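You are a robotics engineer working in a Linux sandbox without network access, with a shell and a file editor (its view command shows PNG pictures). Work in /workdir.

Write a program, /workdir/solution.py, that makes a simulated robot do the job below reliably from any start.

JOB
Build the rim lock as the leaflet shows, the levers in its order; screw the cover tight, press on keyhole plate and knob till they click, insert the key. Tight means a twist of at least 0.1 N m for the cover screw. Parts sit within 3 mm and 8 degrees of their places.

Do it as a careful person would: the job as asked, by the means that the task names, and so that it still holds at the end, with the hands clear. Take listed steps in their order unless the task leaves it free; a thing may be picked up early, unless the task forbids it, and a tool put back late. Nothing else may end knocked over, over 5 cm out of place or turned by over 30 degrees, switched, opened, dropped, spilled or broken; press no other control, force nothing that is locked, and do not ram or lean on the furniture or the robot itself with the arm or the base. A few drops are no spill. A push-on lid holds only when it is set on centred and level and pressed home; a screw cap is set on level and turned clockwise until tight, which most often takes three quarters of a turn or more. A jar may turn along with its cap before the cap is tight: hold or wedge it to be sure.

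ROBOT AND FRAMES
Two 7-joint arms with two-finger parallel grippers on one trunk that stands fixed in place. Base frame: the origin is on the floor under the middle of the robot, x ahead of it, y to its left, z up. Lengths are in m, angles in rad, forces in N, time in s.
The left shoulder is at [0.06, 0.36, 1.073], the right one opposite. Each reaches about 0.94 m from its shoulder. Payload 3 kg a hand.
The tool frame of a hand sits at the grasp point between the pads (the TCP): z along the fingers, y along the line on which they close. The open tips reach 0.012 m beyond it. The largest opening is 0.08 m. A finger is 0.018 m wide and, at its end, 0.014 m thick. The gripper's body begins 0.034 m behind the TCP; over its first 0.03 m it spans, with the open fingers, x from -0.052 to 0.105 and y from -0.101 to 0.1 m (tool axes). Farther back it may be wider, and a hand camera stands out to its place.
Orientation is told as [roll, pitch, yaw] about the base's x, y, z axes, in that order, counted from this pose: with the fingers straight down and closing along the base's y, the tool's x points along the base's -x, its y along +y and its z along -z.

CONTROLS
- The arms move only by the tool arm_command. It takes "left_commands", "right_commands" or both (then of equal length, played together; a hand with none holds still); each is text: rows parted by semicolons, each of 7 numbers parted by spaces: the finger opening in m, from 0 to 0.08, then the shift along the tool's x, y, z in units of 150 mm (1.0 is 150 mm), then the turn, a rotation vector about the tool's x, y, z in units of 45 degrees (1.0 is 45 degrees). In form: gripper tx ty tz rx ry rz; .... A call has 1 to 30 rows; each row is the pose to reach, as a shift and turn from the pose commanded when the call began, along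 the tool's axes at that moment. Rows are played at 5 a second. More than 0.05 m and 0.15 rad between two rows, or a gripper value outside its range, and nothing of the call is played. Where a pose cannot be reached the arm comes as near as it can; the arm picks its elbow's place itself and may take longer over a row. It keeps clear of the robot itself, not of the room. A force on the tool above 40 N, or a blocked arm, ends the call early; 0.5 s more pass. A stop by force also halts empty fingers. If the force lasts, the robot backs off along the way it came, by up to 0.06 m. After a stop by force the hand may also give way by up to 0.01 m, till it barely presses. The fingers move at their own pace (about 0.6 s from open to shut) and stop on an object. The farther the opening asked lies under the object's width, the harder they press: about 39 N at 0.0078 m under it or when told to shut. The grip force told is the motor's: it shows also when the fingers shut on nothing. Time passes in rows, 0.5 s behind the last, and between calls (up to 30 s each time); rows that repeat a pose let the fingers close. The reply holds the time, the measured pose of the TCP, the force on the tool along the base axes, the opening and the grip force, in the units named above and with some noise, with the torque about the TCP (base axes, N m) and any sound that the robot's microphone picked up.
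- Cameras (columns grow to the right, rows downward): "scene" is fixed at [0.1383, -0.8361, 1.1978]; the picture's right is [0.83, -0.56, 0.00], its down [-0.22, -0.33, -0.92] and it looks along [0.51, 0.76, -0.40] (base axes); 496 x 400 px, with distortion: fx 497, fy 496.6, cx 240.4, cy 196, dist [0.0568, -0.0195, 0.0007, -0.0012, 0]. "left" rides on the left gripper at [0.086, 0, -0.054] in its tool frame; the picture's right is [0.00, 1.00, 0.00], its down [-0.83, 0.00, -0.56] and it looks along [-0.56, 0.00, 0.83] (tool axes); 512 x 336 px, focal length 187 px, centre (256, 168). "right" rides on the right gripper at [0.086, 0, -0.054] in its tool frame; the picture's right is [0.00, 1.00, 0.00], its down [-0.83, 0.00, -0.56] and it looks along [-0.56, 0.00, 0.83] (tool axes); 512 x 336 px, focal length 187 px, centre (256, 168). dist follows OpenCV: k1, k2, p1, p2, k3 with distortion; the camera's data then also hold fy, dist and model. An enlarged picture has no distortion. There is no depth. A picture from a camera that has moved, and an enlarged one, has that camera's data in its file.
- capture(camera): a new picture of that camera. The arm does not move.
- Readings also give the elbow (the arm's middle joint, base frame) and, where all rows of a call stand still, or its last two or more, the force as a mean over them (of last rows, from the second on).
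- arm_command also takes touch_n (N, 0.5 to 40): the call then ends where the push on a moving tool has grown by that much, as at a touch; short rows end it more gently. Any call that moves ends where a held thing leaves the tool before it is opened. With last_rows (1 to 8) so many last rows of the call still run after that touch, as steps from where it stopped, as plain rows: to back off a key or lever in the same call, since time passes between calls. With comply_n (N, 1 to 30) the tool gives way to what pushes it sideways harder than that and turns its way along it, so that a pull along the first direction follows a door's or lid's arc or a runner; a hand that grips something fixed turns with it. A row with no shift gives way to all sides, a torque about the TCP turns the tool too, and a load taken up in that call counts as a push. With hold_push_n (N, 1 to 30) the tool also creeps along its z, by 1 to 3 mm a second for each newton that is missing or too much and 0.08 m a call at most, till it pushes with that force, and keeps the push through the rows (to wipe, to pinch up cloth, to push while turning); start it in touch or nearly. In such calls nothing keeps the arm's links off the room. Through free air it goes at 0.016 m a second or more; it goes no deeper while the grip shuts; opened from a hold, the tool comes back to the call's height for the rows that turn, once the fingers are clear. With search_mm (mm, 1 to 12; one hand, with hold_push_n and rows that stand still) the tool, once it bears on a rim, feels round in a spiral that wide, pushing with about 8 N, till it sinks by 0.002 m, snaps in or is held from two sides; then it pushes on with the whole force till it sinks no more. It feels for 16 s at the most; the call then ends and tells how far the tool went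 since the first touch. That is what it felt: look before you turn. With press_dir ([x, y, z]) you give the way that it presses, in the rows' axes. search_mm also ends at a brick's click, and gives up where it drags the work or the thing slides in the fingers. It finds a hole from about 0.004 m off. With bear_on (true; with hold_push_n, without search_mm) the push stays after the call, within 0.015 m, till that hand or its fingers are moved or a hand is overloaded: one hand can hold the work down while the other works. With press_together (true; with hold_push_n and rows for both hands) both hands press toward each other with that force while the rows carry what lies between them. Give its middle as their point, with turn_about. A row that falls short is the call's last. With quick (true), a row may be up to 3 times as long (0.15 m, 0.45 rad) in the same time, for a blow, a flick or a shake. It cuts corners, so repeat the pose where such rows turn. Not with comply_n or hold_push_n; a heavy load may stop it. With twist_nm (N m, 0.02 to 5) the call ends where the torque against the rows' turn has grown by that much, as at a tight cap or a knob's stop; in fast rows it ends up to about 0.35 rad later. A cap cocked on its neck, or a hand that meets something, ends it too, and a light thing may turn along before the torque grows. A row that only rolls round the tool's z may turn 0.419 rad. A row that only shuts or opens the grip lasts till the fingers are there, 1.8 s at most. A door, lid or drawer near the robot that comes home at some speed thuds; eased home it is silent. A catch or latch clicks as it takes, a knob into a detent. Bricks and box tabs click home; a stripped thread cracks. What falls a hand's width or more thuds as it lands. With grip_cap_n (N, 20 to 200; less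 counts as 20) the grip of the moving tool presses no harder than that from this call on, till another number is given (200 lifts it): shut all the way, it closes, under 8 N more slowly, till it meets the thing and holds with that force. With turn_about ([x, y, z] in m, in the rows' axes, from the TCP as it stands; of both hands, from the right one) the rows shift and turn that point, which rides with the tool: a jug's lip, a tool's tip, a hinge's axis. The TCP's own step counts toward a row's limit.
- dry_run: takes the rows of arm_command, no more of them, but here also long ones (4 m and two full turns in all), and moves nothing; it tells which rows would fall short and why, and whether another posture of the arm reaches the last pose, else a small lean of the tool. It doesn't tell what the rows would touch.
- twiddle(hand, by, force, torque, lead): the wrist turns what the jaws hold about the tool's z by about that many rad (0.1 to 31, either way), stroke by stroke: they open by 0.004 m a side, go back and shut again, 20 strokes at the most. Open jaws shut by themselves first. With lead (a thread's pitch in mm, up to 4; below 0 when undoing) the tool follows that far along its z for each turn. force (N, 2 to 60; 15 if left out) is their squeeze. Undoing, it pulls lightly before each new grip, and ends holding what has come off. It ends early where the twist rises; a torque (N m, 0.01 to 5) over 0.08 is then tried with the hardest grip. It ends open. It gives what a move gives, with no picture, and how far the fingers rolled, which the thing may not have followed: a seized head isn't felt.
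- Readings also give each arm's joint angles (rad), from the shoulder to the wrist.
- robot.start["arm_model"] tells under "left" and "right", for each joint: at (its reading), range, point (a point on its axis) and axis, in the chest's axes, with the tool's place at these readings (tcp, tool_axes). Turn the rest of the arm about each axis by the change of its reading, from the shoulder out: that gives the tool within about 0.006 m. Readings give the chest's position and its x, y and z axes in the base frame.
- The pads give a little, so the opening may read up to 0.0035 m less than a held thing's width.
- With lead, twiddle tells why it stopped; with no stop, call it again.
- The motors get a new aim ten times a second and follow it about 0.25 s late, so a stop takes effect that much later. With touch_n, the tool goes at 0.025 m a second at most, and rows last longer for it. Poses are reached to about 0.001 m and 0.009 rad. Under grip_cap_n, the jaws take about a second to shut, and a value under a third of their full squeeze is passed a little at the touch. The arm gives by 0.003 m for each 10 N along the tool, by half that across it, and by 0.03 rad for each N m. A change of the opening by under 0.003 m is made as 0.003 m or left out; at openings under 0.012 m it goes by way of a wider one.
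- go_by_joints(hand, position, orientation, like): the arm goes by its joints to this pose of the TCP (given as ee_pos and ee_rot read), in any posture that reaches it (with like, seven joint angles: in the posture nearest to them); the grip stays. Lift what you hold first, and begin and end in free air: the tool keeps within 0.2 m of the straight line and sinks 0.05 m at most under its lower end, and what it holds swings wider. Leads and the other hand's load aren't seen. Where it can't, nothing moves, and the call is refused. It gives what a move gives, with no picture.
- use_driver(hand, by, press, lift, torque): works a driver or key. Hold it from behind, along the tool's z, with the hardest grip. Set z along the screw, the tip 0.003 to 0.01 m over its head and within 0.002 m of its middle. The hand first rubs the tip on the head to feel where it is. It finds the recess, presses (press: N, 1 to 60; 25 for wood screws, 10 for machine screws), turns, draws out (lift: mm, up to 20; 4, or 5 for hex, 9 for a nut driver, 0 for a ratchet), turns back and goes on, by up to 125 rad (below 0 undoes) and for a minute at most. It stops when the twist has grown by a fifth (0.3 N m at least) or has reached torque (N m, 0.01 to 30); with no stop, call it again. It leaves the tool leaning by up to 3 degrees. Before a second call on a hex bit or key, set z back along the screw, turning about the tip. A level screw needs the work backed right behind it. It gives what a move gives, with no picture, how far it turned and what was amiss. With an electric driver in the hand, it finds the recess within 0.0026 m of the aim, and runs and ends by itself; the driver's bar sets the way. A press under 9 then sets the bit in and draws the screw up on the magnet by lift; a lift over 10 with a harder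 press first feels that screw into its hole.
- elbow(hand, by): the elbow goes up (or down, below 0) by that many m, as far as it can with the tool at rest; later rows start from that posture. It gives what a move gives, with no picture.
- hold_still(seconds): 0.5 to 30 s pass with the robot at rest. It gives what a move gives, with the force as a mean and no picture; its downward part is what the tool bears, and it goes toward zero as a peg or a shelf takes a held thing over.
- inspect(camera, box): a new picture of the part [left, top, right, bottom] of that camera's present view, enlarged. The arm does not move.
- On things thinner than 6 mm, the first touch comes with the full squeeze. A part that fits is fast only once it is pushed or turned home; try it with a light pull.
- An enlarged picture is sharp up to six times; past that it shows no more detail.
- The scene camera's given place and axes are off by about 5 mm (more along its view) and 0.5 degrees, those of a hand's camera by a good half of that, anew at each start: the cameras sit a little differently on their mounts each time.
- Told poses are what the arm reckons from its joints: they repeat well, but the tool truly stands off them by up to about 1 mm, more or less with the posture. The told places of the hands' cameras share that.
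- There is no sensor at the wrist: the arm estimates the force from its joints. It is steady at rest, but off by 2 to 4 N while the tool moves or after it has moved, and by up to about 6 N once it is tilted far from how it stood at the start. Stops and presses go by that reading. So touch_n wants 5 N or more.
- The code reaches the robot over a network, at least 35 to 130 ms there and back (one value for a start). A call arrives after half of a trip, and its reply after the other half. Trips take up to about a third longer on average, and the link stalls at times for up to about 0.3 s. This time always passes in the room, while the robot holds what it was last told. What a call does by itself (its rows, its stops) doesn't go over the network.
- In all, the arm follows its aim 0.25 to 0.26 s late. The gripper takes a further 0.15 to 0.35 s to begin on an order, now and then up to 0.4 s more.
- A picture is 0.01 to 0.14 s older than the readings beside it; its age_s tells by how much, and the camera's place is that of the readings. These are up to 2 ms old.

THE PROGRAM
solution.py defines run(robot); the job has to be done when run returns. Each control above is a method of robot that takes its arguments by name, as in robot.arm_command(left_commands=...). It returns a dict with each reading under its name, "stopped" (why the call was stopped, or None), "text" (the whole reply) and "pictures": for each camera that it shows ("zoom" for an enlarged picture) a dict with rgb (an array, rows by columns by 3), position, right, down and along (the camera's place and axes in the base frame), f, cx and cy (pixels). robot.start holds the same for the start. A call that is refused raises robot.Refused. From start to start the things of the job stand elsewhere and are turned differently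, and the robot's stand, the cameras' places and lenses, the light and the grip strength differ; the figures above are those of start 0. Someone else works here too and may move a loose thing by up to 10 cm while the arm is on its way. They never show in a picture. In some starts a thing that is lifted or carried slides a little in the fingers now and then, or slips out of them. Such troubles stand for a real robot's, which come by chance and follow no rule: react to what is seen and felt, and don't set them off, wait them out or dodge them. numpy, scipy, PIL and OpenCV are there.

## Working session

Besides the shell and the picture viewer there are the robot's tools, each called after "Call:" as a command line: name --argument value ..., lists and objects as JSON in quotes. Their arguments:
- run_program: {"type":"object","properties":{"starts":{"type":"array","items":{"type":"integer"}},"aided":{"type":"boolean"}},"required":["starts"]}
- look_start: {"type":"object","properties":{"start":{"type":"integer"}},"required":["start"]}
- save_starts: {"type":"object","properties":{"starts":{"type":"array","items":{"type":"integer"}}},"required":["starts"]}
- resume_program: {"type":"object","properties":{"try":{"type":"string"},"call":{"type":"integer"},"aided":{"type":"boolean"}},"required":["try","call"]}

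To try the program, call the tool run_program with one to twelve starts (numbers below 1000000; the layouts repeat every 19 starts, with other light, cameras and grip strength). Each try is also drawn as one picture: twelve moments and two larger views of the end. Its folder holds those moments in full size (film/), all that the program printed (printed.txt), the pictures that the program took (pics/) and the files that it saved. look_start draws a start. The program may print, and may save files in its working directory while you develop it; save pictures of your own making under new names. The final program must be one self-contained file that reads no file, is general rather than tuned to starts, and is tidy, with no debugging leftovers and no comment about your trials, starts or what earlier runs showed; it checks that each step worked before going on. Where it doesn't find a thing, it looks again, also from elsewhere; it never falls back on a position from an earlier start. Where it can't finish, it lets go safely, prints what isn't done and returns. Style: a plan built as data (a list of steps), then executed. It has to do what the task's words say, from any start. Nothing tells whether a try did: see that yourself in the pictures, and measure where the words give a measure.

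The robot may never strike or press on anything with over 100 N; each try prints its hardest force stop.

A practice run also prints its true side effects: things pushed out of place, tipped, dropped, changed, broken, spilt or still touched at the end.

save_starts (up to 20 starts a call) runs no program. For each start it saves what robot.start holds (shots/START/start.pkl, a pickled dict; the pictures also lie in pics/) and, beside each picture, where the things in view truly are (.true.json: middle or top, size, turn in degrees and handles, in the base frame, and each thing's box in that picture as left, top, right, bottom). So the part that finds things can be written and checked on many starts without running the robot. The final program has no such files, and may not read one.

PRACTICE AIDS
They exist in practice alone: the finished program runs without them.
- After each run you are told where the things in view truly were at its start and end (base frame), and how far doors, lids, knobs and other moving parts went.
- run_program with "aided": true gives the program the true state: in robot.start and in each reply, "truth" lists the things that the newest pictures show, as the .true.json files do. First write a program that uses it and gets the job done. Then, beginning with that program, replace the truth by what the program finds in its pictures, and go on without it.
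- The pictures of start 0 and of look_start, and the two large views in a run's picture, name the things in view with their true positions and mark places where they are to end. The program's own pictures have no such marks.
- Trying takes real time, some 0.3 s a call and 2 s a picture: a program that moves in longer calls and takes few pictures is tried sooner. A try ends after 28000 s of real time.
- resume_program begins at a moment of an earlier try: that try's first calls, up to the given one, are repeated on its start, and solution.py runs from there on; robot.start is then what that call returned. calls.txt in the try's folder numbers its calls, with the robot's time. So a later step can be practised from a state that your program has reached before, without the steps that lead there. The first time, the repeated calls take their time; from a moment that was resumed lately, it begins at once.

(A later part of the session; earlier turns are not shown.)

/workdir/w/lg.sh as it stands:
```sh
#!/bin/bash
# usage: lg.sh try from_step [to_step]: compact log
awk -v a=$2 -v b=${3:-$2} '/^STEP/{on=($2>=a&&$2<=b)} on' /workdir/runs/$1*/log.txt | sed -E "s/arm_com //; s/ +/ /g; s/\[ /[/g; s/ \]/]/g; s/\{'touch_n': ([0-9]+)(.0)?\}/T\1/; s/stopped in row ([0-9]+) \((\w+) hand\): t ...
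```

View /workdir/runs/037_start20/film.png

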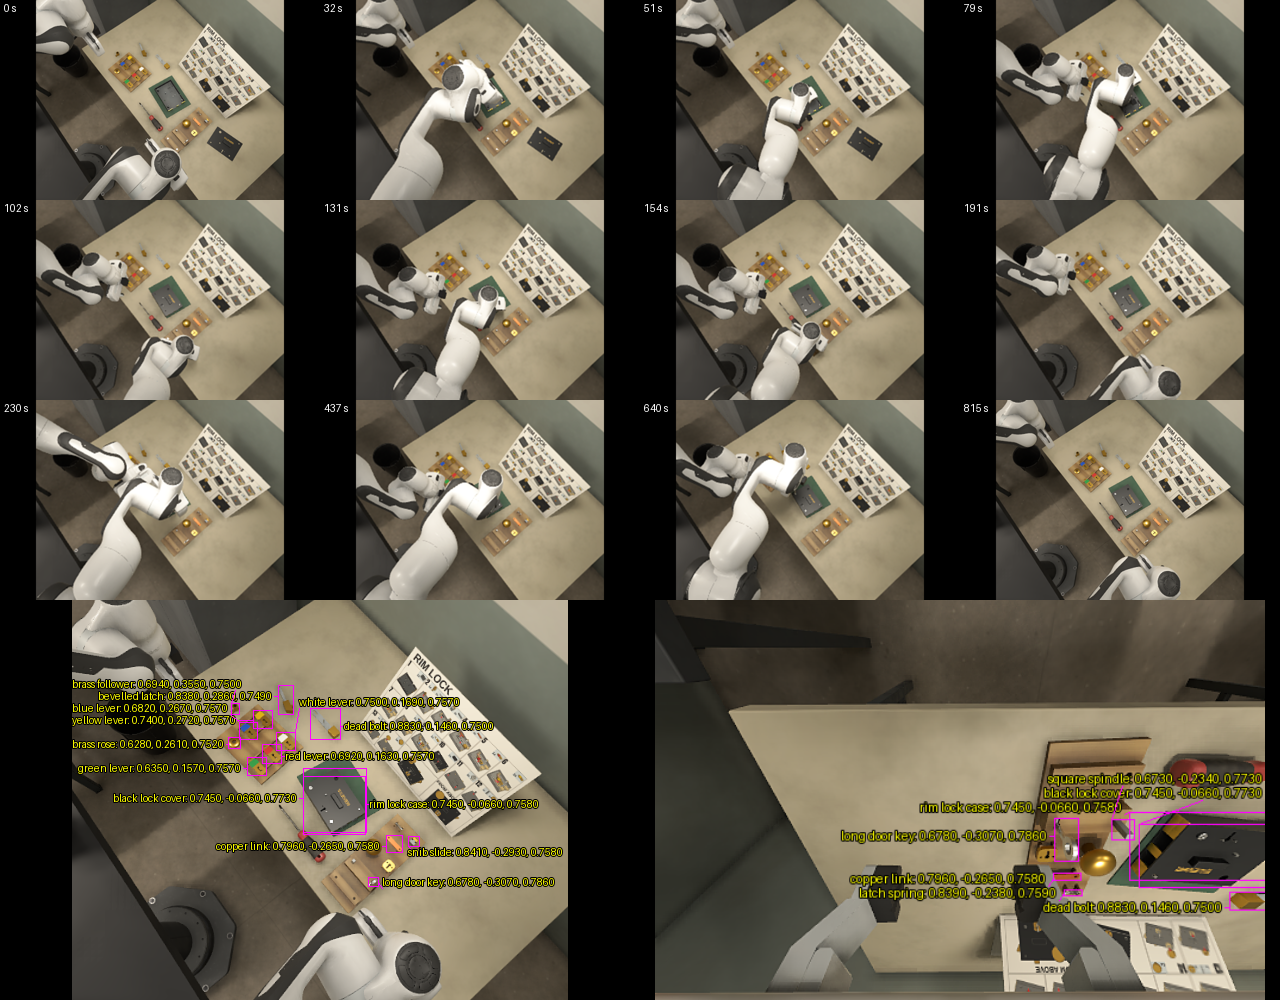

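```bash
cd /workdir && W=200 w/lg.sh 037_start20 18 20 | grep -v "^TEXT\|^DRIVER" | head -150
```

```text
STEP 18 tighten the first screw real 421 cpu 29 {'arm_command': 329, 'inspect': 53, 'capture': 3}
 #139 r r19 p=[579.4 -430.3 929.8] w=12.7 F=[0.5 -2.3 -1.1] t=191
 #140 l r13 p=[615. -92.6 849.7] w=80.0 F=[-0.3 2.7 1.4] t=195
 #141 l r1 p=[615.1 -92.5 849.8] w=36.9 F=[-0.3 2.6 1.5] t=196
 #142 l r11 T12 p=[615.6 -92.1 803.] w=36.9 F=[0.6 -0.1 1.4] t=199
 fit29 check screwdriver p=[612.9 23.63 746.12] yaw 0.4 tilt 86.4 share 0.61 n 46 d0=[-0.82 0.02 -1.18] [-0. 0.26 0.02]
 fit30 check screwdriver p=[612.96 21.85 736.25] yaw 1.4 tilt 81.9 share 0.69 n 75 d0=[-0.76 -9.94 -0.02] [-4.48 0.57 7.06]
 #144 l r3 p=[614.1 -90.7 772.] w=36.9 F=[-0.9 0.4 2.] t=204
 #145 l r9 T7 p=[614.2 -90.6 758.2] w=36.9 F=[-0.2 -0.2 1.7] t=207
 #146 l r1 p=[614.1 -90.5 758.2] w=26.7 F=[-0.2 -0.2 1.8] t=208
 #147 l r13 p=[636.4 -64.7 877.] w=26.7 F=[-0.8 1.9 0.5] t=211
 #148 r r13 p=[635. -157.4 949.1] w=12.7 F=[0. -2.2 0.1] t=214
 #149 r r1 p=[635. -157.4 949.] w=47.7 F=[0. -2.2 0.] t=216
 fit31 driver_in_hand screwdriver p=[636.27 19.1 799.69] yaw -0.1 tilt 50.7 share 0.55 n 125 d0=[1.56 -0.56 1.23] [0.51 -0.57 0.13]
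 #152 r r2 p=[634.9 -151.4 939.8] w=47.7 F=[-1. -2.4 0.5] t=218
 #153 r r11 T8 p=[634.4 -117. 911.] w=47.7 F=[0.9 -2.2 -1.9] t=221
 #154 r r1 p=[634.4 -117.2 911.1] w=29.1 F=[0.7 -2.2 -1.6] t=222
 #155 l r1 p=[636. -65. 877.1] w=49.6 F=[-0.5 0.2 1.] t=223
 #156 l r6 p=[636.1 -8. 918.3] w=49.6 F=[0.2 -0.6 1.5] t=225
 #157 hold_st r r1 {'seconds': 0.5} p=[634.4 -116.9 910.9] w=29.1 F=[1.2 -2.3 -2.3] t=226
 #158 r r14 p=[697.7 -112.5 972.1] w=29.1 F=[0.9 -3.1 0.7] t=230
 #159 l r17 p=[545.1 72.1 849.9] w=49.6 F=[0.8 0.6 2.6] t=234
 #160 l r1 p=[545.1 71.9 850.] w=79.7 F=[0.6 0.6 2.3] t=235
 fit32 view_lock closed p=[745.48 -66.44 742.19] yaw -97.6 tilt 0.1 share 0.87 n 480 d0=[-0.09 -0.41 -0.42] [0.05 -0.02 0.1]
 fit33 view_lock closed p=[746.08 -67.21 741.39] yaw -97.5 tilt 0.1 share 0.59 n 345 d0=[0.68 0.7 -0.8] [-0.12 0.12 0.06]
 fit34 driver_in_hand screwdriver p=[698.23 -110.55 796.6] yaw -0.2 tilt 0.6 share 0.65 n 71 d0=[-0.09 1.8 0.36] [0.68 0.15 -0.01]
 fit35 view_screw screw p=[697.78 -112.01 764.23] yaw -97.6 tilt 0.5 share 0.66 n 113 d0=[-0.22 0.06 2.51] [0.37 -0.15 -0.]
 #165 r r3 p=[697.6 -114.3 963.6] w=29.1 F=[0.2 -0.4 -1.4] t=238
 #166 r r3 p=[698. -114.2 960.1] w=29.1 F=[0.9 -0.9 0.2] t=240
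 #167 use_dri r r1 {'hand': 'right', 'by': np.float64(42.776475499305285), 'press': 10, 'lift': 4, 'torque': 0.25} p=[697.3 -110.8 954.9] w=29.1 F=[-0.2 -0.9 -0.8] t=299 turned: 14.19
 #168 r r4 p=[696.9 -111.8 975.] w=29.1 F=[3.3 -3. -2.5] t=300
 #169 r r17 p=[696.3 -114.6 970.4] w=29.1 F=[1.2 -2. -0.7] t=304
 fit36 view_lock closed p=[745.7 -66.09 742.53] yaw -97.6 tilt 0.1 share 0.86 n 463 d0=[-0.37 0.18 0.34] [0.02 0.02 0.03]
 fit37 view_lock closed p=[745.98 -67.05 741.46] yaw -97.6 tilt 0.1 share 0.61 n 359 d0=[0.92 0.4 -1.08] [-0.14 0.09 0.02]
 fit38 driver_in_hand screwdriver p=[697.55 -112.14 794.8] yaw 0.1 tilt 0.7 share 0.70 n 76 d0=[-0.1 -0.21 -0.18] [-0.02 0.03 0.01]
 fit39 view_screw screw p=[698.01 -111.73 762.31] yaw -97.6 tilt 0.5 share 0.60 n 97 d0=[-0.18 0.05 0.29] [0.34 -0.2 0.]
PRINT tighten the first screw: the first screw is not tight yet
 #174 r r6 p=[696.1 -114.7 968.9] w=29.1 F=[-0.8 -1.6 -0.7] t=308
 fit40 view_lock closed p=[745.47 -66.41 742.59] yaw -97.6 tilt 0.1 share 0.86 n 475 d0=[0.34 -0.19 0.06] [0.03 -0.01 0.01]
 fit41 view_lock closed p=[746.06 -67.22 741.43] yaw -97.6 tilt 0.1 share 0.61 n 358 d0=[0.72 0.69 -1.16] [-0.16 0.09 -0.06]
 fit42 driver_in_hand screwdriver p=[697.18 -112.42 793.63] yaw 0.1 tilt 0.7 share 0.74 n 81 d0=[-0.12 -0.04 0.12] [-0.03 0.07 0.02]
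 fit43 view_screw screw p=[697.66 -111.91 762.38] yaw -97.6 tilt 0.4 share 0.60 n 97 d0=[-0.31 -0.08 0.32] [0.31 -0.12 -0.]
 #179 r r2 p=[697.3 -115.4 961.4] w=29.1 F=[-1.3 -0.5 0.4] t=311
 #180 r r3 p=[696.8 -115.1 958.8] w=29.1 F=[-0.8 -1. -3.2] t=312
 #181 r r3 p=[697.3 -114.7 958.8] w=29.1 F=[0.3 -1.5 -1.2] t=314
 #182 r r3 p=[697.4 -114.2 958.6] w=29.1 F=[-1.7 -0.1 -2.2] t=315
 #183 use_dri r r1 {'hand': 'right', 'by': np.float64(31.751533263968106), 'press': 10, 'lift': 4, 'torque': 0.25} p=[697.5 -111.8 953.9] w=29.1 F=[0.8 -1.1 -0.7] t=365 turned: 2.81
 #184 r r4 p=[697.5 -112.1 973.9] w=29.1 F=[-0.2 -0.1 0.2] t=366
 #185 r r16 p=[697.7 -114.5 969.] w=29.1 F=[-0.6 -2.1 -1.] t=370
 fit44 view_lock closed p=[745.69 -66.12 742.56] yaw -97.6 tilt 0.1 share 0.85 n 460 d0=[-0.32 0.17 -0.04] [-0. 0.02 -0.02]
 fit45 view_lock closed p=[746. -67.15 741.46] yaw -97.6 tilt 0.1 share 0.61 n 363 d0=[0.98 0.45 -1.1] [-0.16 0.1 -0.]
 fit46 driver_in_hand screwdriver p=[698.44 -112. 793.57] yaw -0.1 tilt 0.7 share 0.66 n 73 d0=[0.13 -0.19 -0.] [-0.05 -0.02 0.]
 fit47 view_screw screw p=[697.98 -111.78 761.17] yaw -97.6 tilt 0.1 share 0.58 n 93 d0=[-0.16 0.06 -0.85] [-0.14 0.1 -0.]
PRINT tighten the first screw: the first screw is not tight yet
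 #190 r r6 p=[697.5 -114.2 967.6] w=29.1 F=[-1.2 -2.3 0.4] t=374
 fit48 view_lock closed p=[745.87 -66.4 742.39] yaw -97.6 tilt 0.1 share 0.86 n 466 d0=[0.26 0.22 -0.17] [-0. -0.02 -0.01]
 fit49 view_lock closed p=[746.24 -67.3 741.36] yaw -97.6 tilt 0.1 share 0.59 n 350 d0=[0.84 0.48 -1.03] [-0.16 0.09 -0.02]
 fit50 driver_in_hand screwdriver p=[698.36 -112.21 792.2] yaw -0.2 tilt 0.8 share 0.71 n 78 d0=[-0.24 0.03 0.04] [0.05 0.14 -0.]
 fit51 view_screw screw p=[697.87 -111.87 761.16] yaw -97.6 tilt 0.2 share 0.59 n 93 d0=[-0.31 -0.26 -0.71] [-0.03 0.26 -0.]
 #195 r r2 p=[697.9 -114.4 960.9] w=29.1 F=[1.2 -2.1 -0.6] t=377
 #196 r r3 p=[698.1 -113.7 957.4] w=29.1 F=[1. -2.3 -0.2] t=378
 #197 use_dri r r1 {'hand': 'right', 'by': np.float64(26.611313203553088), 'press': 10, 'lift': 4, 'torque': 0.25} p=[696.8 -112. 951.7] w=29.1 F=[-1.5 -2. -1.4] t=437 turned: 11.205
 #198 r r4 p=[697. -112.1 972.1] w=29.1 F=[0.4 -0.9 -1.] t=438
 #199 r r16 p=[698.3 -114.5 968.1] w=29.1 F=[1.3 -3.7 0.] t=442
 fit52 view_lock closed p=[745.78 -66.45 742.48] yaw -97.6 tilt 0.1 share 0.86 n 469 d0=[0.05 -0.09 0.09] [0.01 0. 0.01]
 fit53 view_lock closed p=[746.2 -67.25 741.4] yaw -97.6 tilt 0.1 share 0.60 n 355 d0=[0.74 0.53 -1.08] [-0.17 0.09 -0.04]
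 fit54 driver_in_hand screwdriver p=[698.07 -112.78 792.52] yaw -0.3 tilt 0.8 share 0.72 n 79 d0=[-0.11 -0.02 -0.19] [-0.01 -0.01 0.02]
 fit55 view_screw screw p=[697.92 -111.94 759.38] yaw -97.6 tilt 0.3 share 0.53 n 84 d0=[-0.3 -0.12 -2.57] [0.13 0.17 -0.]
PRINT tighten the first screw: the first screw is not tight yet
 #204 r r6 p=[698.3 -114.5 966.4] w=29.1 F=[0.4 -3.1 0.1] t=446
 fit56 view_lock closed p=[745.87 -66.1 742.43] yaw -97.6 tilt 0.1 share 0.87 n 467 d0=[-0.35 0.05 -0.05] [-0.02 0. -0.01]
 fit57 view_lock closed p=[746.04 -67.07 741.47] yaw -97.5 tilt 0.1 share 0.61 n 364 d0=[0.94 0.3 -0.96] [-0.16 0.11 0.06]
 fit58 driver_in_hand screwdriver p=[698.29 -112.39 790.79] yaw -0.3 tilt 0.8 share 0.65 n 72 d0=[-0.02 -0.03 0.07] [-0.01 0. 0.]
 fit59 view_screw screw p=[698.02 -111.66 759.28] yaw -97.6 tilt 0.4 share 0.63 n 99 d0=[-0.23 -0.11 -2.63] [0.37 0.03 -0.]
 #209 r r2 p=[698.5 -114.5 959.] w=29.1 F=[1.3 -3.1 -0.8] t=450
 #210 r r3 p=[698.5 -113.7 956.2] w=29.1 F=[-1.5 -2.3 0.] t=451
 #211 r r3 p=[697.6 -114.3 956.2] w=29.1 F=[-0.7 -2.6 0.3] t=452
 #212 r r3 p=[698. -114.1 956.2] w=29.1 F=[2.2 -2.2 -1.1] t=453
 #213 use_dri r r1 {'hand': 'right', 'by': np.float64(16.930080177084836), 'press': 10, 'lift': 4, 'torque': 0.25} p=[698.5 -112.9 946.4] w=29.1 F=[-0.2 0.5 -1.] t=484 turned: 4.171 | stopped: the twi
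 #214 r r4 p=[698.4 -113.4 966.8] w=29.1 F=[1.1 -2.3 -1.8] t=485
 #215 r r20 p=[698.8 -114. 966.2] w=29.1 F=[-0.6 -1.6 0.6] t=490
 #216 r r9 p=[697.8 -113.8 965.6] w=29.1 F=[1.8 -1.4 0.3] t=492
 fit60 view_lock closed p=[745.64 -66.17 742.55] yaw -97.6 tilt 0.1 share 0.87 n 473 d0=[0.1 -0.22 0.12] [0. 0.01 0.03]
 fit61 view_lock closed p=[745.94 -67.02 741.49] yaw -97.5 tilt 0.1 share 0.62 n 373 d0=[0.81 0.41 -1.05] [-0.15 0.13 0.06]
 fit62 driver_in_hand screwdriver p=[698.33 -111.98 790.14] yaw 0.0 tilt 0.6 share 0.63 n 69 d0=[0.66 -0.18 -0.03] [-0.06 -0.2 0.02]
 fit63 view_screw screw p=[697.79 -111.69 758.64] yaw -97.6 tilt 0.3 share 0.57 n 62 d0=[-0.29 -0.14 -3.38] [0.15 -0.12 0.]
STEP 19 tighten the second screw real 1431 cpu 47 {'arm_command': 505, 'inspect': 99, 'capture': 3, 'hold_still': 2, 'use_driver': 770}
 #221 r r8 p=[714. -0.4 971.2] w=29.1 F=[1.2 -2. -2.4] t=496
 #222 l r8 p=[560.8 185.2 850.3] w=79.7 F=[0.7 -0.8 1.5] t=498
 fit64 view_lock closed p=[745.61 -66.41 742.59] yaw -97.6 tilt 0.1 share 0.79 n 409 d0=[0.25 -0. 0.04] [-0.02 0.1 -0.03]
 fit65 view_lock closed p=[745.18 -66.58 741.18] yaw -97.5 tilt 0.2 share 0.59 n 438 d0=[0.23 -0.4 -1.41] [-0.16 0.06 0.12]
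 fit66 driver_in_hand screwdriver p=[714.87 1.24 795.18] yaw -0.0 tilt 0.7 share 0.73 n 81 d0=[0.15 0.04 0.07] [0.07 0.06 -0.01]
 fit67 view_screw screw p=[714.41 0.8 764.77] yaw -97.6 tilt 0.6 share 0.70 n 119 d0=[0.03 0.15 2.66] [0.52 -0.25 0.]
 #227 r r2 p=[714. -0.6 964.8] w=29.1 F=[-1.8 -3.3 0.] t=501
 #228 r r3 p=[713.9 -0.6 962.3] w=29.1 F=[1.6 -2.2 1.1] t=502
 #229 use_dri r r1 {'hand': 'right', 'by': np.float64(43.547116930627325), 'press': 10, 'lift': 4, 'torque': 0.25} p=[712.6 0.5 955.1] w=29.1 F=[1. -3.4 -0.7] t=568 turned: 11.729
 #230 r r4 p=[712.9 0.3 975.3] w=29.1 F=[-0.6 -1.5 -1.4] t=570
 #231 r r15 p=[714.1 0.1 972.1] w=29.1 F=[-1.5 -1.4 0.9] t=573
 fit68 view_lock closed p=[745.13 -66.32 742.54] yaw -97.5 tilt 0.1 share 0.82 n 421 d0=[-0.03 -0.48 -0.05] [-0.02 0.06 0.08]
 fit69 view_lock closed p=[744.92 -66.47 741.25] yaw -97.4 tilt 0.2 share 0.61 n 450 d0=[0.18 -0.19 -1.29] [-0.16 0. 0.12]
 fit70 driver_in_hand screwdriver p=[713.2 1.55 796.55] yaw 0.2 tilt 0.9 share 0.71 n 77 d0=[-1.14 -0.05 0.16] [0.03 0.32 -0.]
 fit71 view_screw screw p=[713.86 0.79 762.94] yaw -97.5 tilt 0.4 share 0.67 n 110 d0=[0.07 0.17 0.8] [0.19 -0.4 0.]
PRINT tighten the second screw: the second screw is not tight yet
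 #236 r r6 p=[714.8 -0.5 970.2] w=29.1 F=[0.6 -2.8 0.5] t=577
 fit72 view_lock closed p=[745.43 -66.22 742.66] yaw -97.5 tilt 0.2 share 0.81 n 416 d0=[-0.14 0.29 0.12] [0.01 0.03 0.03]
 fit73 view_lock closed p=[744.91 -66.47 741.24] yaw -97.4 tilt 0.2 share 0.59 n 445 d0=[0.32 -0.49 -1.41] [-0.16 -0.03 0.1]
 fit74 driver_in_hand screwdriver p=[714.33 0.81 794.86] yaw 0.2 tilt 1.0 share 0.74 n 79 d0=[-0.1 -0.01 0.09] [-0.01 0.17 0.]
 fit75 view_screw screw p=[714.13 0.82 763.04] yaw -97.5 tilt 0.2 share 0.61 n 101 d0=[0.1 0.18 0.75] [0.16 -0.27 0.]
 #241 r r2 p=[715.2 -0.4 963.1] w=29.1 F=[-1.5 -2.7 -0.8] t=579
 #242 r r3 p=[714.6 -0.6 960.1] w=29.1 F=[1.2 -0.7 0.1] t=580
 #243 use_dri r r1 {'hand': 'right', 'by': np.float64(33.9403067067441), 'press': 10, 'lift': 4, 'torque': 0.25} p=[714.7 1.5 953.8] w=29.1 F=[-0.9 -1.6 -0.6] t=640 turned: 10.507
 #244 r r4 p=[714.9 1.4 973.8] w=29.1 F=[-0.4 -2. -2.2] t=642
 #245 r r15 p=[714. -1.9 969.8] w=29.1 F=[-1. -3.3 -1.3] t=645
 fit76 view_lock closed p=[745.1 -66.22 742.56] yaw -97.5 tilt 0.2 share 0.80 n 410 d0=[0.05 -0.33 -0.1] [-0.02 0.02 0.02]
 fit77 view_lock closed p=[744.74 -66.41 741.3] yaw -97.3 tilt 0.2 share 0.61 n 454 d0=[0.24 -0.33 -1.26] [-0.15 -0.04 0.12]
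 fit78 driver_in_hand screwdriver p=[713.94 0.49 794.2] yaw 0.2 tilt 1.0 share 0.75 n 82 d0=[0.15 -0.12 -0.05] [-0.03 -0.03 0.]
 fit79 view_screw screw p=[713.69 0.89 761.35] yaw -97.5 tilt 0.3 share 0.58 n 94 d0=[0.03 0.08 -0.87] [0.25 -0.09 0.]
PRINT tighten the second screw: the second screw is not tight yet
 #250 r r6 p=[713.9 -1.7 968.2] w=29.1 F=[0.4 -1.9 -1.5] t=649
 fit80 view_lock closed p=[745.39 -66.41 742.73] yaw -97.4 tilt 0.2 share 0.80 n 411 d0=[0.15 0.31 0.18] [0.03 -0.03 0.]
 fit81 view_lock closed p=[744.79 -66.45 741.29] yaw -97.3 tilt 0.2 share 0.59 n 451 d0=[0.11 -0.59 -1.44] [-0.18 -0.02 0.12]
 fit82 driver_in_hand screwdriver p=[714.15 0.26 793.29] yaw 0.2 tilt 1.0 share 0.69 n 74 d0=[0.03 -0.04 0.1] [-0.02 0.06 0.01]
 fit83 view_screw screw p=[714.03 0.58 761.4] yaw -97.4 tilt 0.3 share 0.58 n 93 d0=[0.15 0.17 -0.94] [0.08 -0.4 0.]
 #255 r r2 p=[714. -1.7 960.3] w=29.1 F=[-0.8 -2.7 -1.] t=652
 #256 r r3 p=[714.1 -1.3 958.1] w=29.1 F=[-1. -2. -0.2] t=653
 #257 r r3 p=[714. -1.5 957.2] w=29.1 F=[-0.7 -1.5 -0.7] t=654
 #258 r r3 p=[714.5 -0.9 958.] w=29.1 F=[0.9 -1.5 -0.7] t=655
 #259 use_dri r r1 {'hand': 'right', 'by': np.float64(25.425183764055777), 'press': 10, 'lift': 4, 'torque': 0.25} p=[713.5 0.8 952.2] w=29.1 F=[0.6 -2.6 -2.4] t=711 turned: 11.03
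 #260 r r4 p=[713.3 0.7 971.7] w=29.1 F=[-0.2 -1.6 -3.1] t=712
 #261 r r14 p=[714.9 -1. 966.4] w=29.1 F=[0.7 0. 0.] t=716
 fit84 view_lock closed p=[745.2 -66.29 742.64] yaw -97.4 tilt 0.2 share 0.80 n 407 d0=[-0.1 -0.21 -0.09] [-0.01 0.04 0.09]
 fit85 view_lock closed p=[744.69 -66.43 741.29] yaw -97.3 tilt 0.2 share 0.61 n 458 d0=[0.21 -0.49 -1.35] [-0.17 -0.06 0.07]
 fit86 driver_in_hand screwdriver p=[712.97 0.44 791.44] yaw -0.0 tilt 1.5 share 0.73 n 81 d0=[-0.39 0.12 0.21] [0.06 0.05 0.01]
 fit87 view_screw screw p=[713.94 0.61 759.61] yaw -97.4 tilt 0.6 share 0.55 n 83 d0=[0.17 0.37 -2.69] [0.51 -0.4 0.]
PRINT tighten the second screw: the second screw is not tight yet
 #266 r r6 p=[715. -1.2 965.] w=29.1 F=[-0.3 -0.5 -0.1] t=719
 fit88 view_lock closed p=[745.27 -66.2 742.51] yaw -97.4 tilt 0.2 share 0.79 n 404 d0=[-0.1 0.06 -0.13] [-0.02 0.01 0.01]
 fit89 view_lock closed p=[744.79 -66.49 741.26] yaw -97.3 tilt 0.2 share 0.60 n 449 d0=[0.36 -0.44 -1.25] [-0.16 -0.07 0.07]
 fit90 driver_in_hand screwdriver p=[713.17 0.54 789.89] yaw 0.0 tilt 1.4 share 0.73 n 81 d0=[0.1 0.03 -0.11] [0.04 -0.14 0.01]
 fit91 view_screw screw p=[714.16 0.63 759.42] yaw -97.4 tilt 0.7 share 0.56 n 83 d0=[0.21 0.53 -2.77] [0.57 -0.48 0.]
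 #271 r r2 p=[714.9 -1.2 958.1] w=29.1 F=[0.2 -2.8 0.] t=722
 #272 r r3 p=[715.1 -2.1 955.5] w=29.1 F=[2. -2.5 -0.1] t=723
 #273 r r3 p=[713.3 -0.6 954.8] w=29.1 F=[0.1 -1.9 -0.8] t=724
 #274 r r3 p=[713.6 -0.9 955.6] w=29.1 F=[0.9 -1.5 0.3] t=726
 #275 use_dri r r1 {'hand': 'right', 'by': np.float64(16.260556030256144), 'press': 10, 'lift': 4, 'torque': 0.25} p=[714.1 0.6 946.6] w=29.1 F=[0. -2.3 -0.6] t=761 turned: 5.184 | stopped: the twist 
 #276 r r4 p=[714.1 0.1 966.7] w=29.1 F=[-0.8 -0.7 -1.8] t=762
 #277 r r18 p=[714.3 -1.7 965.1] w=29.1 F=[-0.7 -3.5 0.6] t=766
 fit92 view_lock closed p=[745.28 -66.41 742.83] yaw -97.4 tilt 0.2 share 0.79 n 399 d0=[0.21 0.03 0.32] [0.02 -0.05 -0.]
 fit93 view_lock closed p=[744.82 -66.55 741.22] yaw -97.3 tilt 0.2 share 0.59 n 439 d0=[0.2 -0.44 -1.61] [-0.17 -0.04 0.09]
 fit94 driver_in_hand screwdriver p=[713.55 -0.11 790.1] yaw 0.1 tilt 0.9 share 0.67 n 74 d0=[0.01 0.01 -0.24] [-0.02 -0.11 0.02]
```

```bash
cd /workdir && W=190 w/lg.sh 037_start21 18 20 | grep -E "use_dri|view_screw|driver_in_hand|check|PRINT|STEP" | cut -c1-190 | sed -E "s/\{'hand.*0.25\}//"; echo; W=190 w/lg.sh 037_start20 20 20
```

```text
STEP 18 tighten the first screw real 574 cpu 35 {'arm_command': 465, 'inspect': 67, 'capture': 3}
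 fit39 check screwdriver p=[640.33 34.63 746.11] yaw -12.6 tilt 86.4 share 0.64 n 53 d0=[3.29 0.22 -3.76] [0. -0.88 -0.06]
 fit40 check screwdriver p=[636.92 31.86 733.14] yaw -11.9 tilt 80.8 share 0.61 n 68 d0=[0.52 -12.95 -1.18] [-5.58 0.09 -2.73]
 fit41 driver_in_hand screwdriver p=[632.8 19.54 797.03] yaw 1.0 tilt 50.3 share 0.65 n 160 d0=[-1.51 -2.36 -0.01] [-0.09 0.98 0.04]
 fit44 driver_in_hand screwdriver p=[724.07 -157.38 800.88] yaw 0.2 tilt 0.8 share 0.69 n 74 d0=[-2.15 0.79 4.48] [0.13 0.66 0.01]
 fit45 view_screw screw p=[725.52 -158.25 764.61] yaw -80.5 tilt 0.2 share 0.63 n 107 d0=[-0.15 -0.09 2.53] [0.22 -0.07 -0.]
 #226 use_dri r r1  p=[725.2 -159.1 950.] w=29.0 F=[-1. 0.2 -1.3] t=372 turned: 13.544
 fit48 driver_in_hand screwdriver p=[726.84 -157.97 795.72] yaw -0.3 tilt 0.7 share 0.66 n 71 d0=[0.14 -0.26 -0.19] [-0.1 -0.06 0.]
 fit49 view_screw screw p=[725.49 -158.21 762.77] yaw -80.5 tilt 0.3 share 0.58 n 98 d0=[-0.06 -0.08 0.46] [0.16 -0.13 -0.]
PRINT tighten the first screw: the first screw is not tight yet
 fit52 driver_in_hand screwdriver p=[725.6 -157.55 793.6] yaw -0.3 tilt 0.8 share 0.60 n 66 d0=[-0.01 -0.06 0.19] [0.04 0.05 0.01]
 fit53 view_screw screw p=[725.2 -158.09 762.56] yaw -80.5 tilt 0.2 share 0.58 n 95 d0=[-0.17 -0.04 0.46] [0.16 -0.07 -0.]
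 #242 use_dri r r1  p=[725.2 -158.5 949.3] w=29.0 F=[0.8 -0.6 -0.1] t=441 turned: 2.985
 fit56 driver_in_hand screwdriver p=[725.01 -158.34 794.12] yaw 0.1 tilt 1.2 share 0.72 n 79 d0=[-0.17 -0.17 0.03] [-0.16 -0. 0.02]
 fit57 view_screw screw p=[725.53 -158.04 761.55] yaw -80.5 tilt 0.2 share 0.66 n 105 d0=[-0.14 -0.1 -0.66] [0.11 -0.07 -0.]
PRINT tighten the first screw: the first screw is not tight yet
 fit60 driver_in_hand screwdriver p=[725.54 -158.44 792.68] yaw 0.1 tilt 1.1 share 0.72 n 79 d0=[0.11 -0.05 -0.1] [-0.05 -0.11 0.]
 fit61 view_screw screw p=[725.44 -158.19 761.47] yaw -80.5 tilt 0.4 share 0.63 n 100 d0=[-0.13 -0.06 -0.68] [0.51 -0.03 -0.]
 #258 use_dri r r1  p=[725.8 -157.6 948.8] w=29.0 F=[0.2 -0.2 -1.4] t=508 turned: 2.985
 fit64 driver_in_hand screwdriver p=[725.39 -158.62 792.96] yaw -0.3 tilt 0.5 share 0.74 n 81 d0=[-0.11 -0.06 0.08] [0.05 0.14 0.02]
 fit65 view_screw screw p=[725.57 -158.01 760.24] yaw -80.5 tilt 0.1 share 0.60 n 95 d0=[-0.18 -0.06 -1.95] [0.17 0.01 -0.]
PRINT tighten the first screw: the first screw is not tight yet
 fit68 driver_in_hand screwdriver p=[726.05 -158.73 791.46] yaw -0.3 tilt 0.5 share 0.65 n 72 d0=[0.08 -0. -0.09] [0.01 0.02 0.]
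 fit69 view_screw screw p=[726.67 -159.49 759.56] yaw -80.5 tilt 0.3 share 0.54 n 85 d0=[1.33 0.75 -2.45] [0.31 -0.18 -0.]
 #274 use_dri r r1  p=[725.7 -158.8 947.5] w=29.0 F=[0.1 -0.9 0.3] t=575 turned: 2.985
 fit72 driver_in_hand screwdriver p=[725.42 -157.8 790.21] yaw -0.2 tilt 0.8 share 0.68 n 76 d0=[-0.24 -0.05 0.16] [0. 0.18 0.]
 fit73 view_screw screw p=[725.61 -158.01 761.74] yaw -80.5 tilt 0.1 share 0.49 n 76 d0=[0.05 0.02 -0.44] [0.16 -0.02 -0.]
PRINT tighten the first screw: the first screw is not tight yet
 fit76 driver_in_hand screwdriver p=[725.42 -158.16 792.78] yaw -0.2 tilt 0.8 share 0.67 n 74 d0=[-0.16 -0.02 0.04] [-0.08 -0. 0.01]
 fit77 view_screw screw p=[725.4 -158.19 758.93] yaw -80.5 tilt 0.2 share 0.69 n 79 d0=[-0.21 -0.14 -3.14] [-0.03 0.04 0.]
 #290 use_dri r r1  p=[725.9 -159.2 942.] w=29.0 F=[0.8 -0.2 1.8] t=610 turned: 0.087 | stopped
 fit80 driver_in_hand screwdriver p=[726.29 -158.23 789.89] yaw 0.6 tilt 1.0 share 0.66 n 73 d0=[0.21 -0.05 0.01] [0.02 -0.11 0.01]
 fit81 view_screw screw p=[725.57 -158.25 761.55] yaw -80.5 tilt 0.6 share 0.53 n 85 d0=[0.07 0.01 -0.53] [0.13 -0.49 -0.]
PRINT tighten the first screw: the first screw is not tight yet
 fit84 driver_in_hand screwdriver p=[726.35 -158.45 792.55] yaw 0.7 tilt 0.9 share 0.65 n 70 d0=[0.04 -0. -0.21] [-0.07 -0.1 0.02]
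 fit85 view_screw screw p=[725.62 -158.31 758.63] yaw -80.5 tilt 0.2 share 0.55 n 63 d0=[-0.08 0.03 -3.48] [0.1 -0.11 -0.]
 #306 use_dri r r1  p=[726.6 -157.2 942.1] w=29.0 F=[1.2 0.5 1.5] t=642 turned: 0.0 | stopped: 
 fit88 driver_in_hand screwdriver p=[725.89 -158.13 789.61] yaw 0.3 tilt 1.1 share 0.73 n 80 d0=[-0.07 -0.06 0.01] [0.02 0.17 0.01]
 fit89 view_screw screw p=[725.61 -158.41 758.74] yaw -80.5 tilt 0.4 share 0.56 n 60 d0=[-0.08 -0.06 -3.45] [-0.1 -0.07 -0.]
STEP 19 tighten the second screw real 1922 cpu 56 {'arm_command': 730, 'inspect': 132, 'capture': 3, 'hold_still': 2, 'use_driver': 994}
 fit92 driver_in_hand screwdriver p=[708.28 -45.19 795.02] yaw 0.0 tilt 1.1 share 0.62 n 68 d0=[0.16 0. -0.35] [0.09 -0.13 0.]
 fit93 view_screw screw p=[707.35 -45.8 764.62] yaw -80.6 tilt 0.4 share 0.73 n 124 d0=[0.1 0. 2.49] [0.3 -0.34 -0.]
 #324 use_dri r r1  p=[706.8 -46.6 951.2] w=29.0 F=[0. -1.2 -0.4] t=728 turned: 11.1
 fit96 driver_in_hand screwdriver p=[706.44 -45.29 789.09] yaw -0.0 tilt 1.4 share 0.58 n 68 d0=[-0.87 0.22 -7.04] [0.15 0.38 -0.02]
 fit97 view_screw screw p=[706.62 -46.28 762.59] yaw -80.2 tilt 0.3 share 0.71 n 110 d0=[0.1 -0.01 0.43] [0.16 -0.27 -0.]
PRINT tighten the second screw: the second screw is not tight yet
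 fit100 driver_in_hand screwdriver p=[707.13 -45.49 800.45] yaw -0.0 tilt 1.2 share 0.59 n 61 d0=[0.71 -0.09 7.28] [-0. -0.27 0.01]
 fit101 view_screw screw p=[706.47 -46.3 762.55] yaw -80.3 tilt 0.4 share 0.71 n 120 d0=[0.08 -0.04 0.41] [0.06 -0.41 -0.]
 #339 use_dri r r1  p=[706.3 -46.3 948.5] w=29.0 F=[1.1 0. -0.4] t=793 turned: 12.654
 fit104 driver_in_hand screwdriver p=[706.4 -45.78 794.33] yaw 0.2 tilt 1.1 share 0.65 n 71 d0=[-0.26 0.09 -0.1] [0.03 0.02 -0.]
 fit105 view_screw screw p=[706.63 -46.13 760.51] yaw -80.2 tilt 0.3 share 0.62 n 99 d0=[0.09 0.13 -1.59] [0.18 -0.3 -0.]
PRINT tighten the second screw: the second screw is not tight yet
 fit108 driver_in_hand screwdriver p=[706.68 -45.75 792.08] yaw 0.2 tilt 1.0 share 0.66 n 73 d0=[0.23 -0.1 -0.12] [-0.08 -0.14 0.01]
 fit109 view_screw screw p=[706.64 -46.03 760.67] yaw -80.3 tilt 0.3 share 0.64 n 100 d0=[0.12 0.04 -1.59] [0.16 -0.28 -0.]
 #354 use_dri r r1  p=[707.2 -47.1 947.3] w=29.0 F=[0.3 0.1 -0.2] t=857 turned: 12.846
 fit112 driver_in_hand screwdriver p=[707.22 -45.68 791.92] yaw 0.1 tilt 0.5 share 0.69 n 74 d0=[0.29 -0.12 -0.22] [-0.05 -0.14 0.03]
 fit113 view_screw screw p=[706.62 -46.1 758.65] yaw -80.2 tilt 0.2 share 0.60 n 67 d0=[-0.11 -0.06 -3.45] [0.25 0.14 0.]
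PRINT tighten the second screw: the second screw is not tight yet
 fit116 driver_in_hand screwdriver p=[706.47 -45.61 790.14] yaw 0.1 tilt 0.7 share 0.64 n 70 d0=[-0.57 0.15 0.14] [0.06 0.16 0.02]
 fit117 view_screw screw p=[706.3 -46.25 758.44] yaw -80.2 tilt 0.3 share 0.66 n 70 d0=[-0.06 -0.19 -3.43] [-0.21 0.17 -0.]
 #370 use_dri r r1  p=[708.5 -48.4 942.4] w=29.0 F=[0.9 0.4 2.] t=894 turned: 0.087 | stopped: 
 fit120 driver_in_hand screwdriver p=[706.3 -46.18 789.78] yaw 0.5 tilt 0.7 share 0.65 n 72 d0=[-0.12 -0.01 -0.07] [-0.01 -0.04 0.02]
 fit121 view_screw screw p=[706.27 -46.27 758.66] yaw -80.2 tilt 0.2 share 0.60 n 63 d0=[-0.09 -0.23 -3.36] [-0.12 0.11 0.]
STEP 20 put the screwdriver back real 2638 cpu 67 {'arm_command': 848, 'inspect': 173, 'capture': 3, 'hold_still': 2, 'use_driver': 1542}
 fit122 driver_in_hand screwdriver p=[636.64 19.27 797.56] yaw -0.5 tilt 49.3 share 0.62 n 158 d0=[1.94 -1.32 -1.27] [-0.35 -0.93 0.]
 fit123 check screwdriver p=[640.6 37.2 746.07] yaw -12.5 tilt 86.5 share 0.53 n 85 d0=[-0.3 0.12 -2.57] [0.15 0.08 0.]
 fit124 check screwdriver p=[640.83 37.45 742.68] yaw -12.8 tilt 85.6 share 0.65 n 103 d0=[-0.13 -3.25 -3.07] [-0.81 -0.08 -2.47]
END 00:50:35 {'arm_command': 925, 'inspect': 176, 'capture': 3, 'hold_still': 4, 'use_driver': 1542}

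STEP 20 put the screwdriver back real 2318 cpu 56 {'arm_command': 625, 'inspect': 138, 'capture': 3, 'hold_still': 2, 'use_driver': 1489}
 #282 r r14 p=[632.8 -113.6 913.1] w=29.1 F=[-0.2 -3.2 -0.1] t=772
 #283 l r17 p=[635.8 -20.4 908.3] w=79.7 F=[-0.3 1.5 2.8] t=776
 #284 l r1 p=[635.8 -20.4 908.3] w=40.6 F=[-0.3 1.5 2.7] t=777
 fit96 driver_in_hand screwdriver p=[634.43 18.8 797.34] yaw -0.2 tilt 49.1 share 0.59 n 152 d0=[-0.19 -1.93 -0.54] [-0.6 -0.23 -0.]
 #287 l r2 p=[634.7 -29.2 901.7] w=40.6 F=[-1.8 1.5 2.4] t=779
 #288 l r11 T8 p=[635.1 -66.3 875.9] w=40.6 F=[-1.1 2.3 1.9] t=782
 #289 l r1 p=[634.7 -66.3 875.8] w=26.7 F=[-2.7 3. 1.7] t=783
 #290 r r1 p=[633.2 -113.7 913.1] w=49.9 F=[0. -1.8 -0.8] t=784
 #291 r r6 p=[631.6 -167.3 957.9] w=49.9 F=[-1.6 -1.8 -2.4] t=786
 #292 hold_st r r1 {'seconds': 0.5} p=[631.6 -167.4 957.9] w=49.9 F=[-1.6 -1.9 -2.4] t=787
 #293 r r13 p=[578.2 -429.5 930.5] w=49.9 F=[0.2 -1.9 -0.6] t=790
 #294 l r11 p=[615.1 -91.1 849.7] w=26.4 F=[-0.7 0.3 0.9] t=793
 #295 l r19 T12 p=[614.7 -91.1 763.8] w=26.4 F=[-0.7 1.3 1.2] t=798
 #296 l r6 T7 p=[614.7 -91.1 755.8] w=26.7 F=[0. -0.1 0.9] t=800
 #297 l r1 p=[614.6 -91.1 755.8] w=34.4 F=[0.1 -0.1 0.9] t=801
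 #298 l r5 p=[614.5 -91.1 785.5] w=34.4 F=[-0.2 1.2 1.7] t=802
 #299 l r7 p=[614.5 -92. 827.] w=34.4 F=[-1.2 0.7 -0.1] t=804
 #300 l r1 p=[614.5 -92. 826.9] w=49.6 F=[-1.2 0.8 0.] t=806
 fit97 check screwdriver p=[614.23 24.67 746.1] yaw -0.3 tilt 86.5 share 0.65 n 109 d0=[1.33 0.04 -1.03] [0.08 -0.68 -0.04]
 fit98 check screwdriver p=[614.34 23.82 745.12] yaw -0.8 tilt 86.5 share 0.72 n 91 d0=[1.44 -0.98 -0.24] [0.13 -0.75 -7.12]
 #302 l r20 p=[579. 430.3 930.8] w=49.6 F=[-0.2 -0.1 1.2] t=814
 #303 l r3 p=[579.2 429.8 930.7] w=49.6 F=[-0.2 -0.3 1.3] t=815
END 00:45:36 {'arm_command': 718, 'inspect': 141, 'capture': 3, 'hold_still': 4, 'use_driver': 1489}
```

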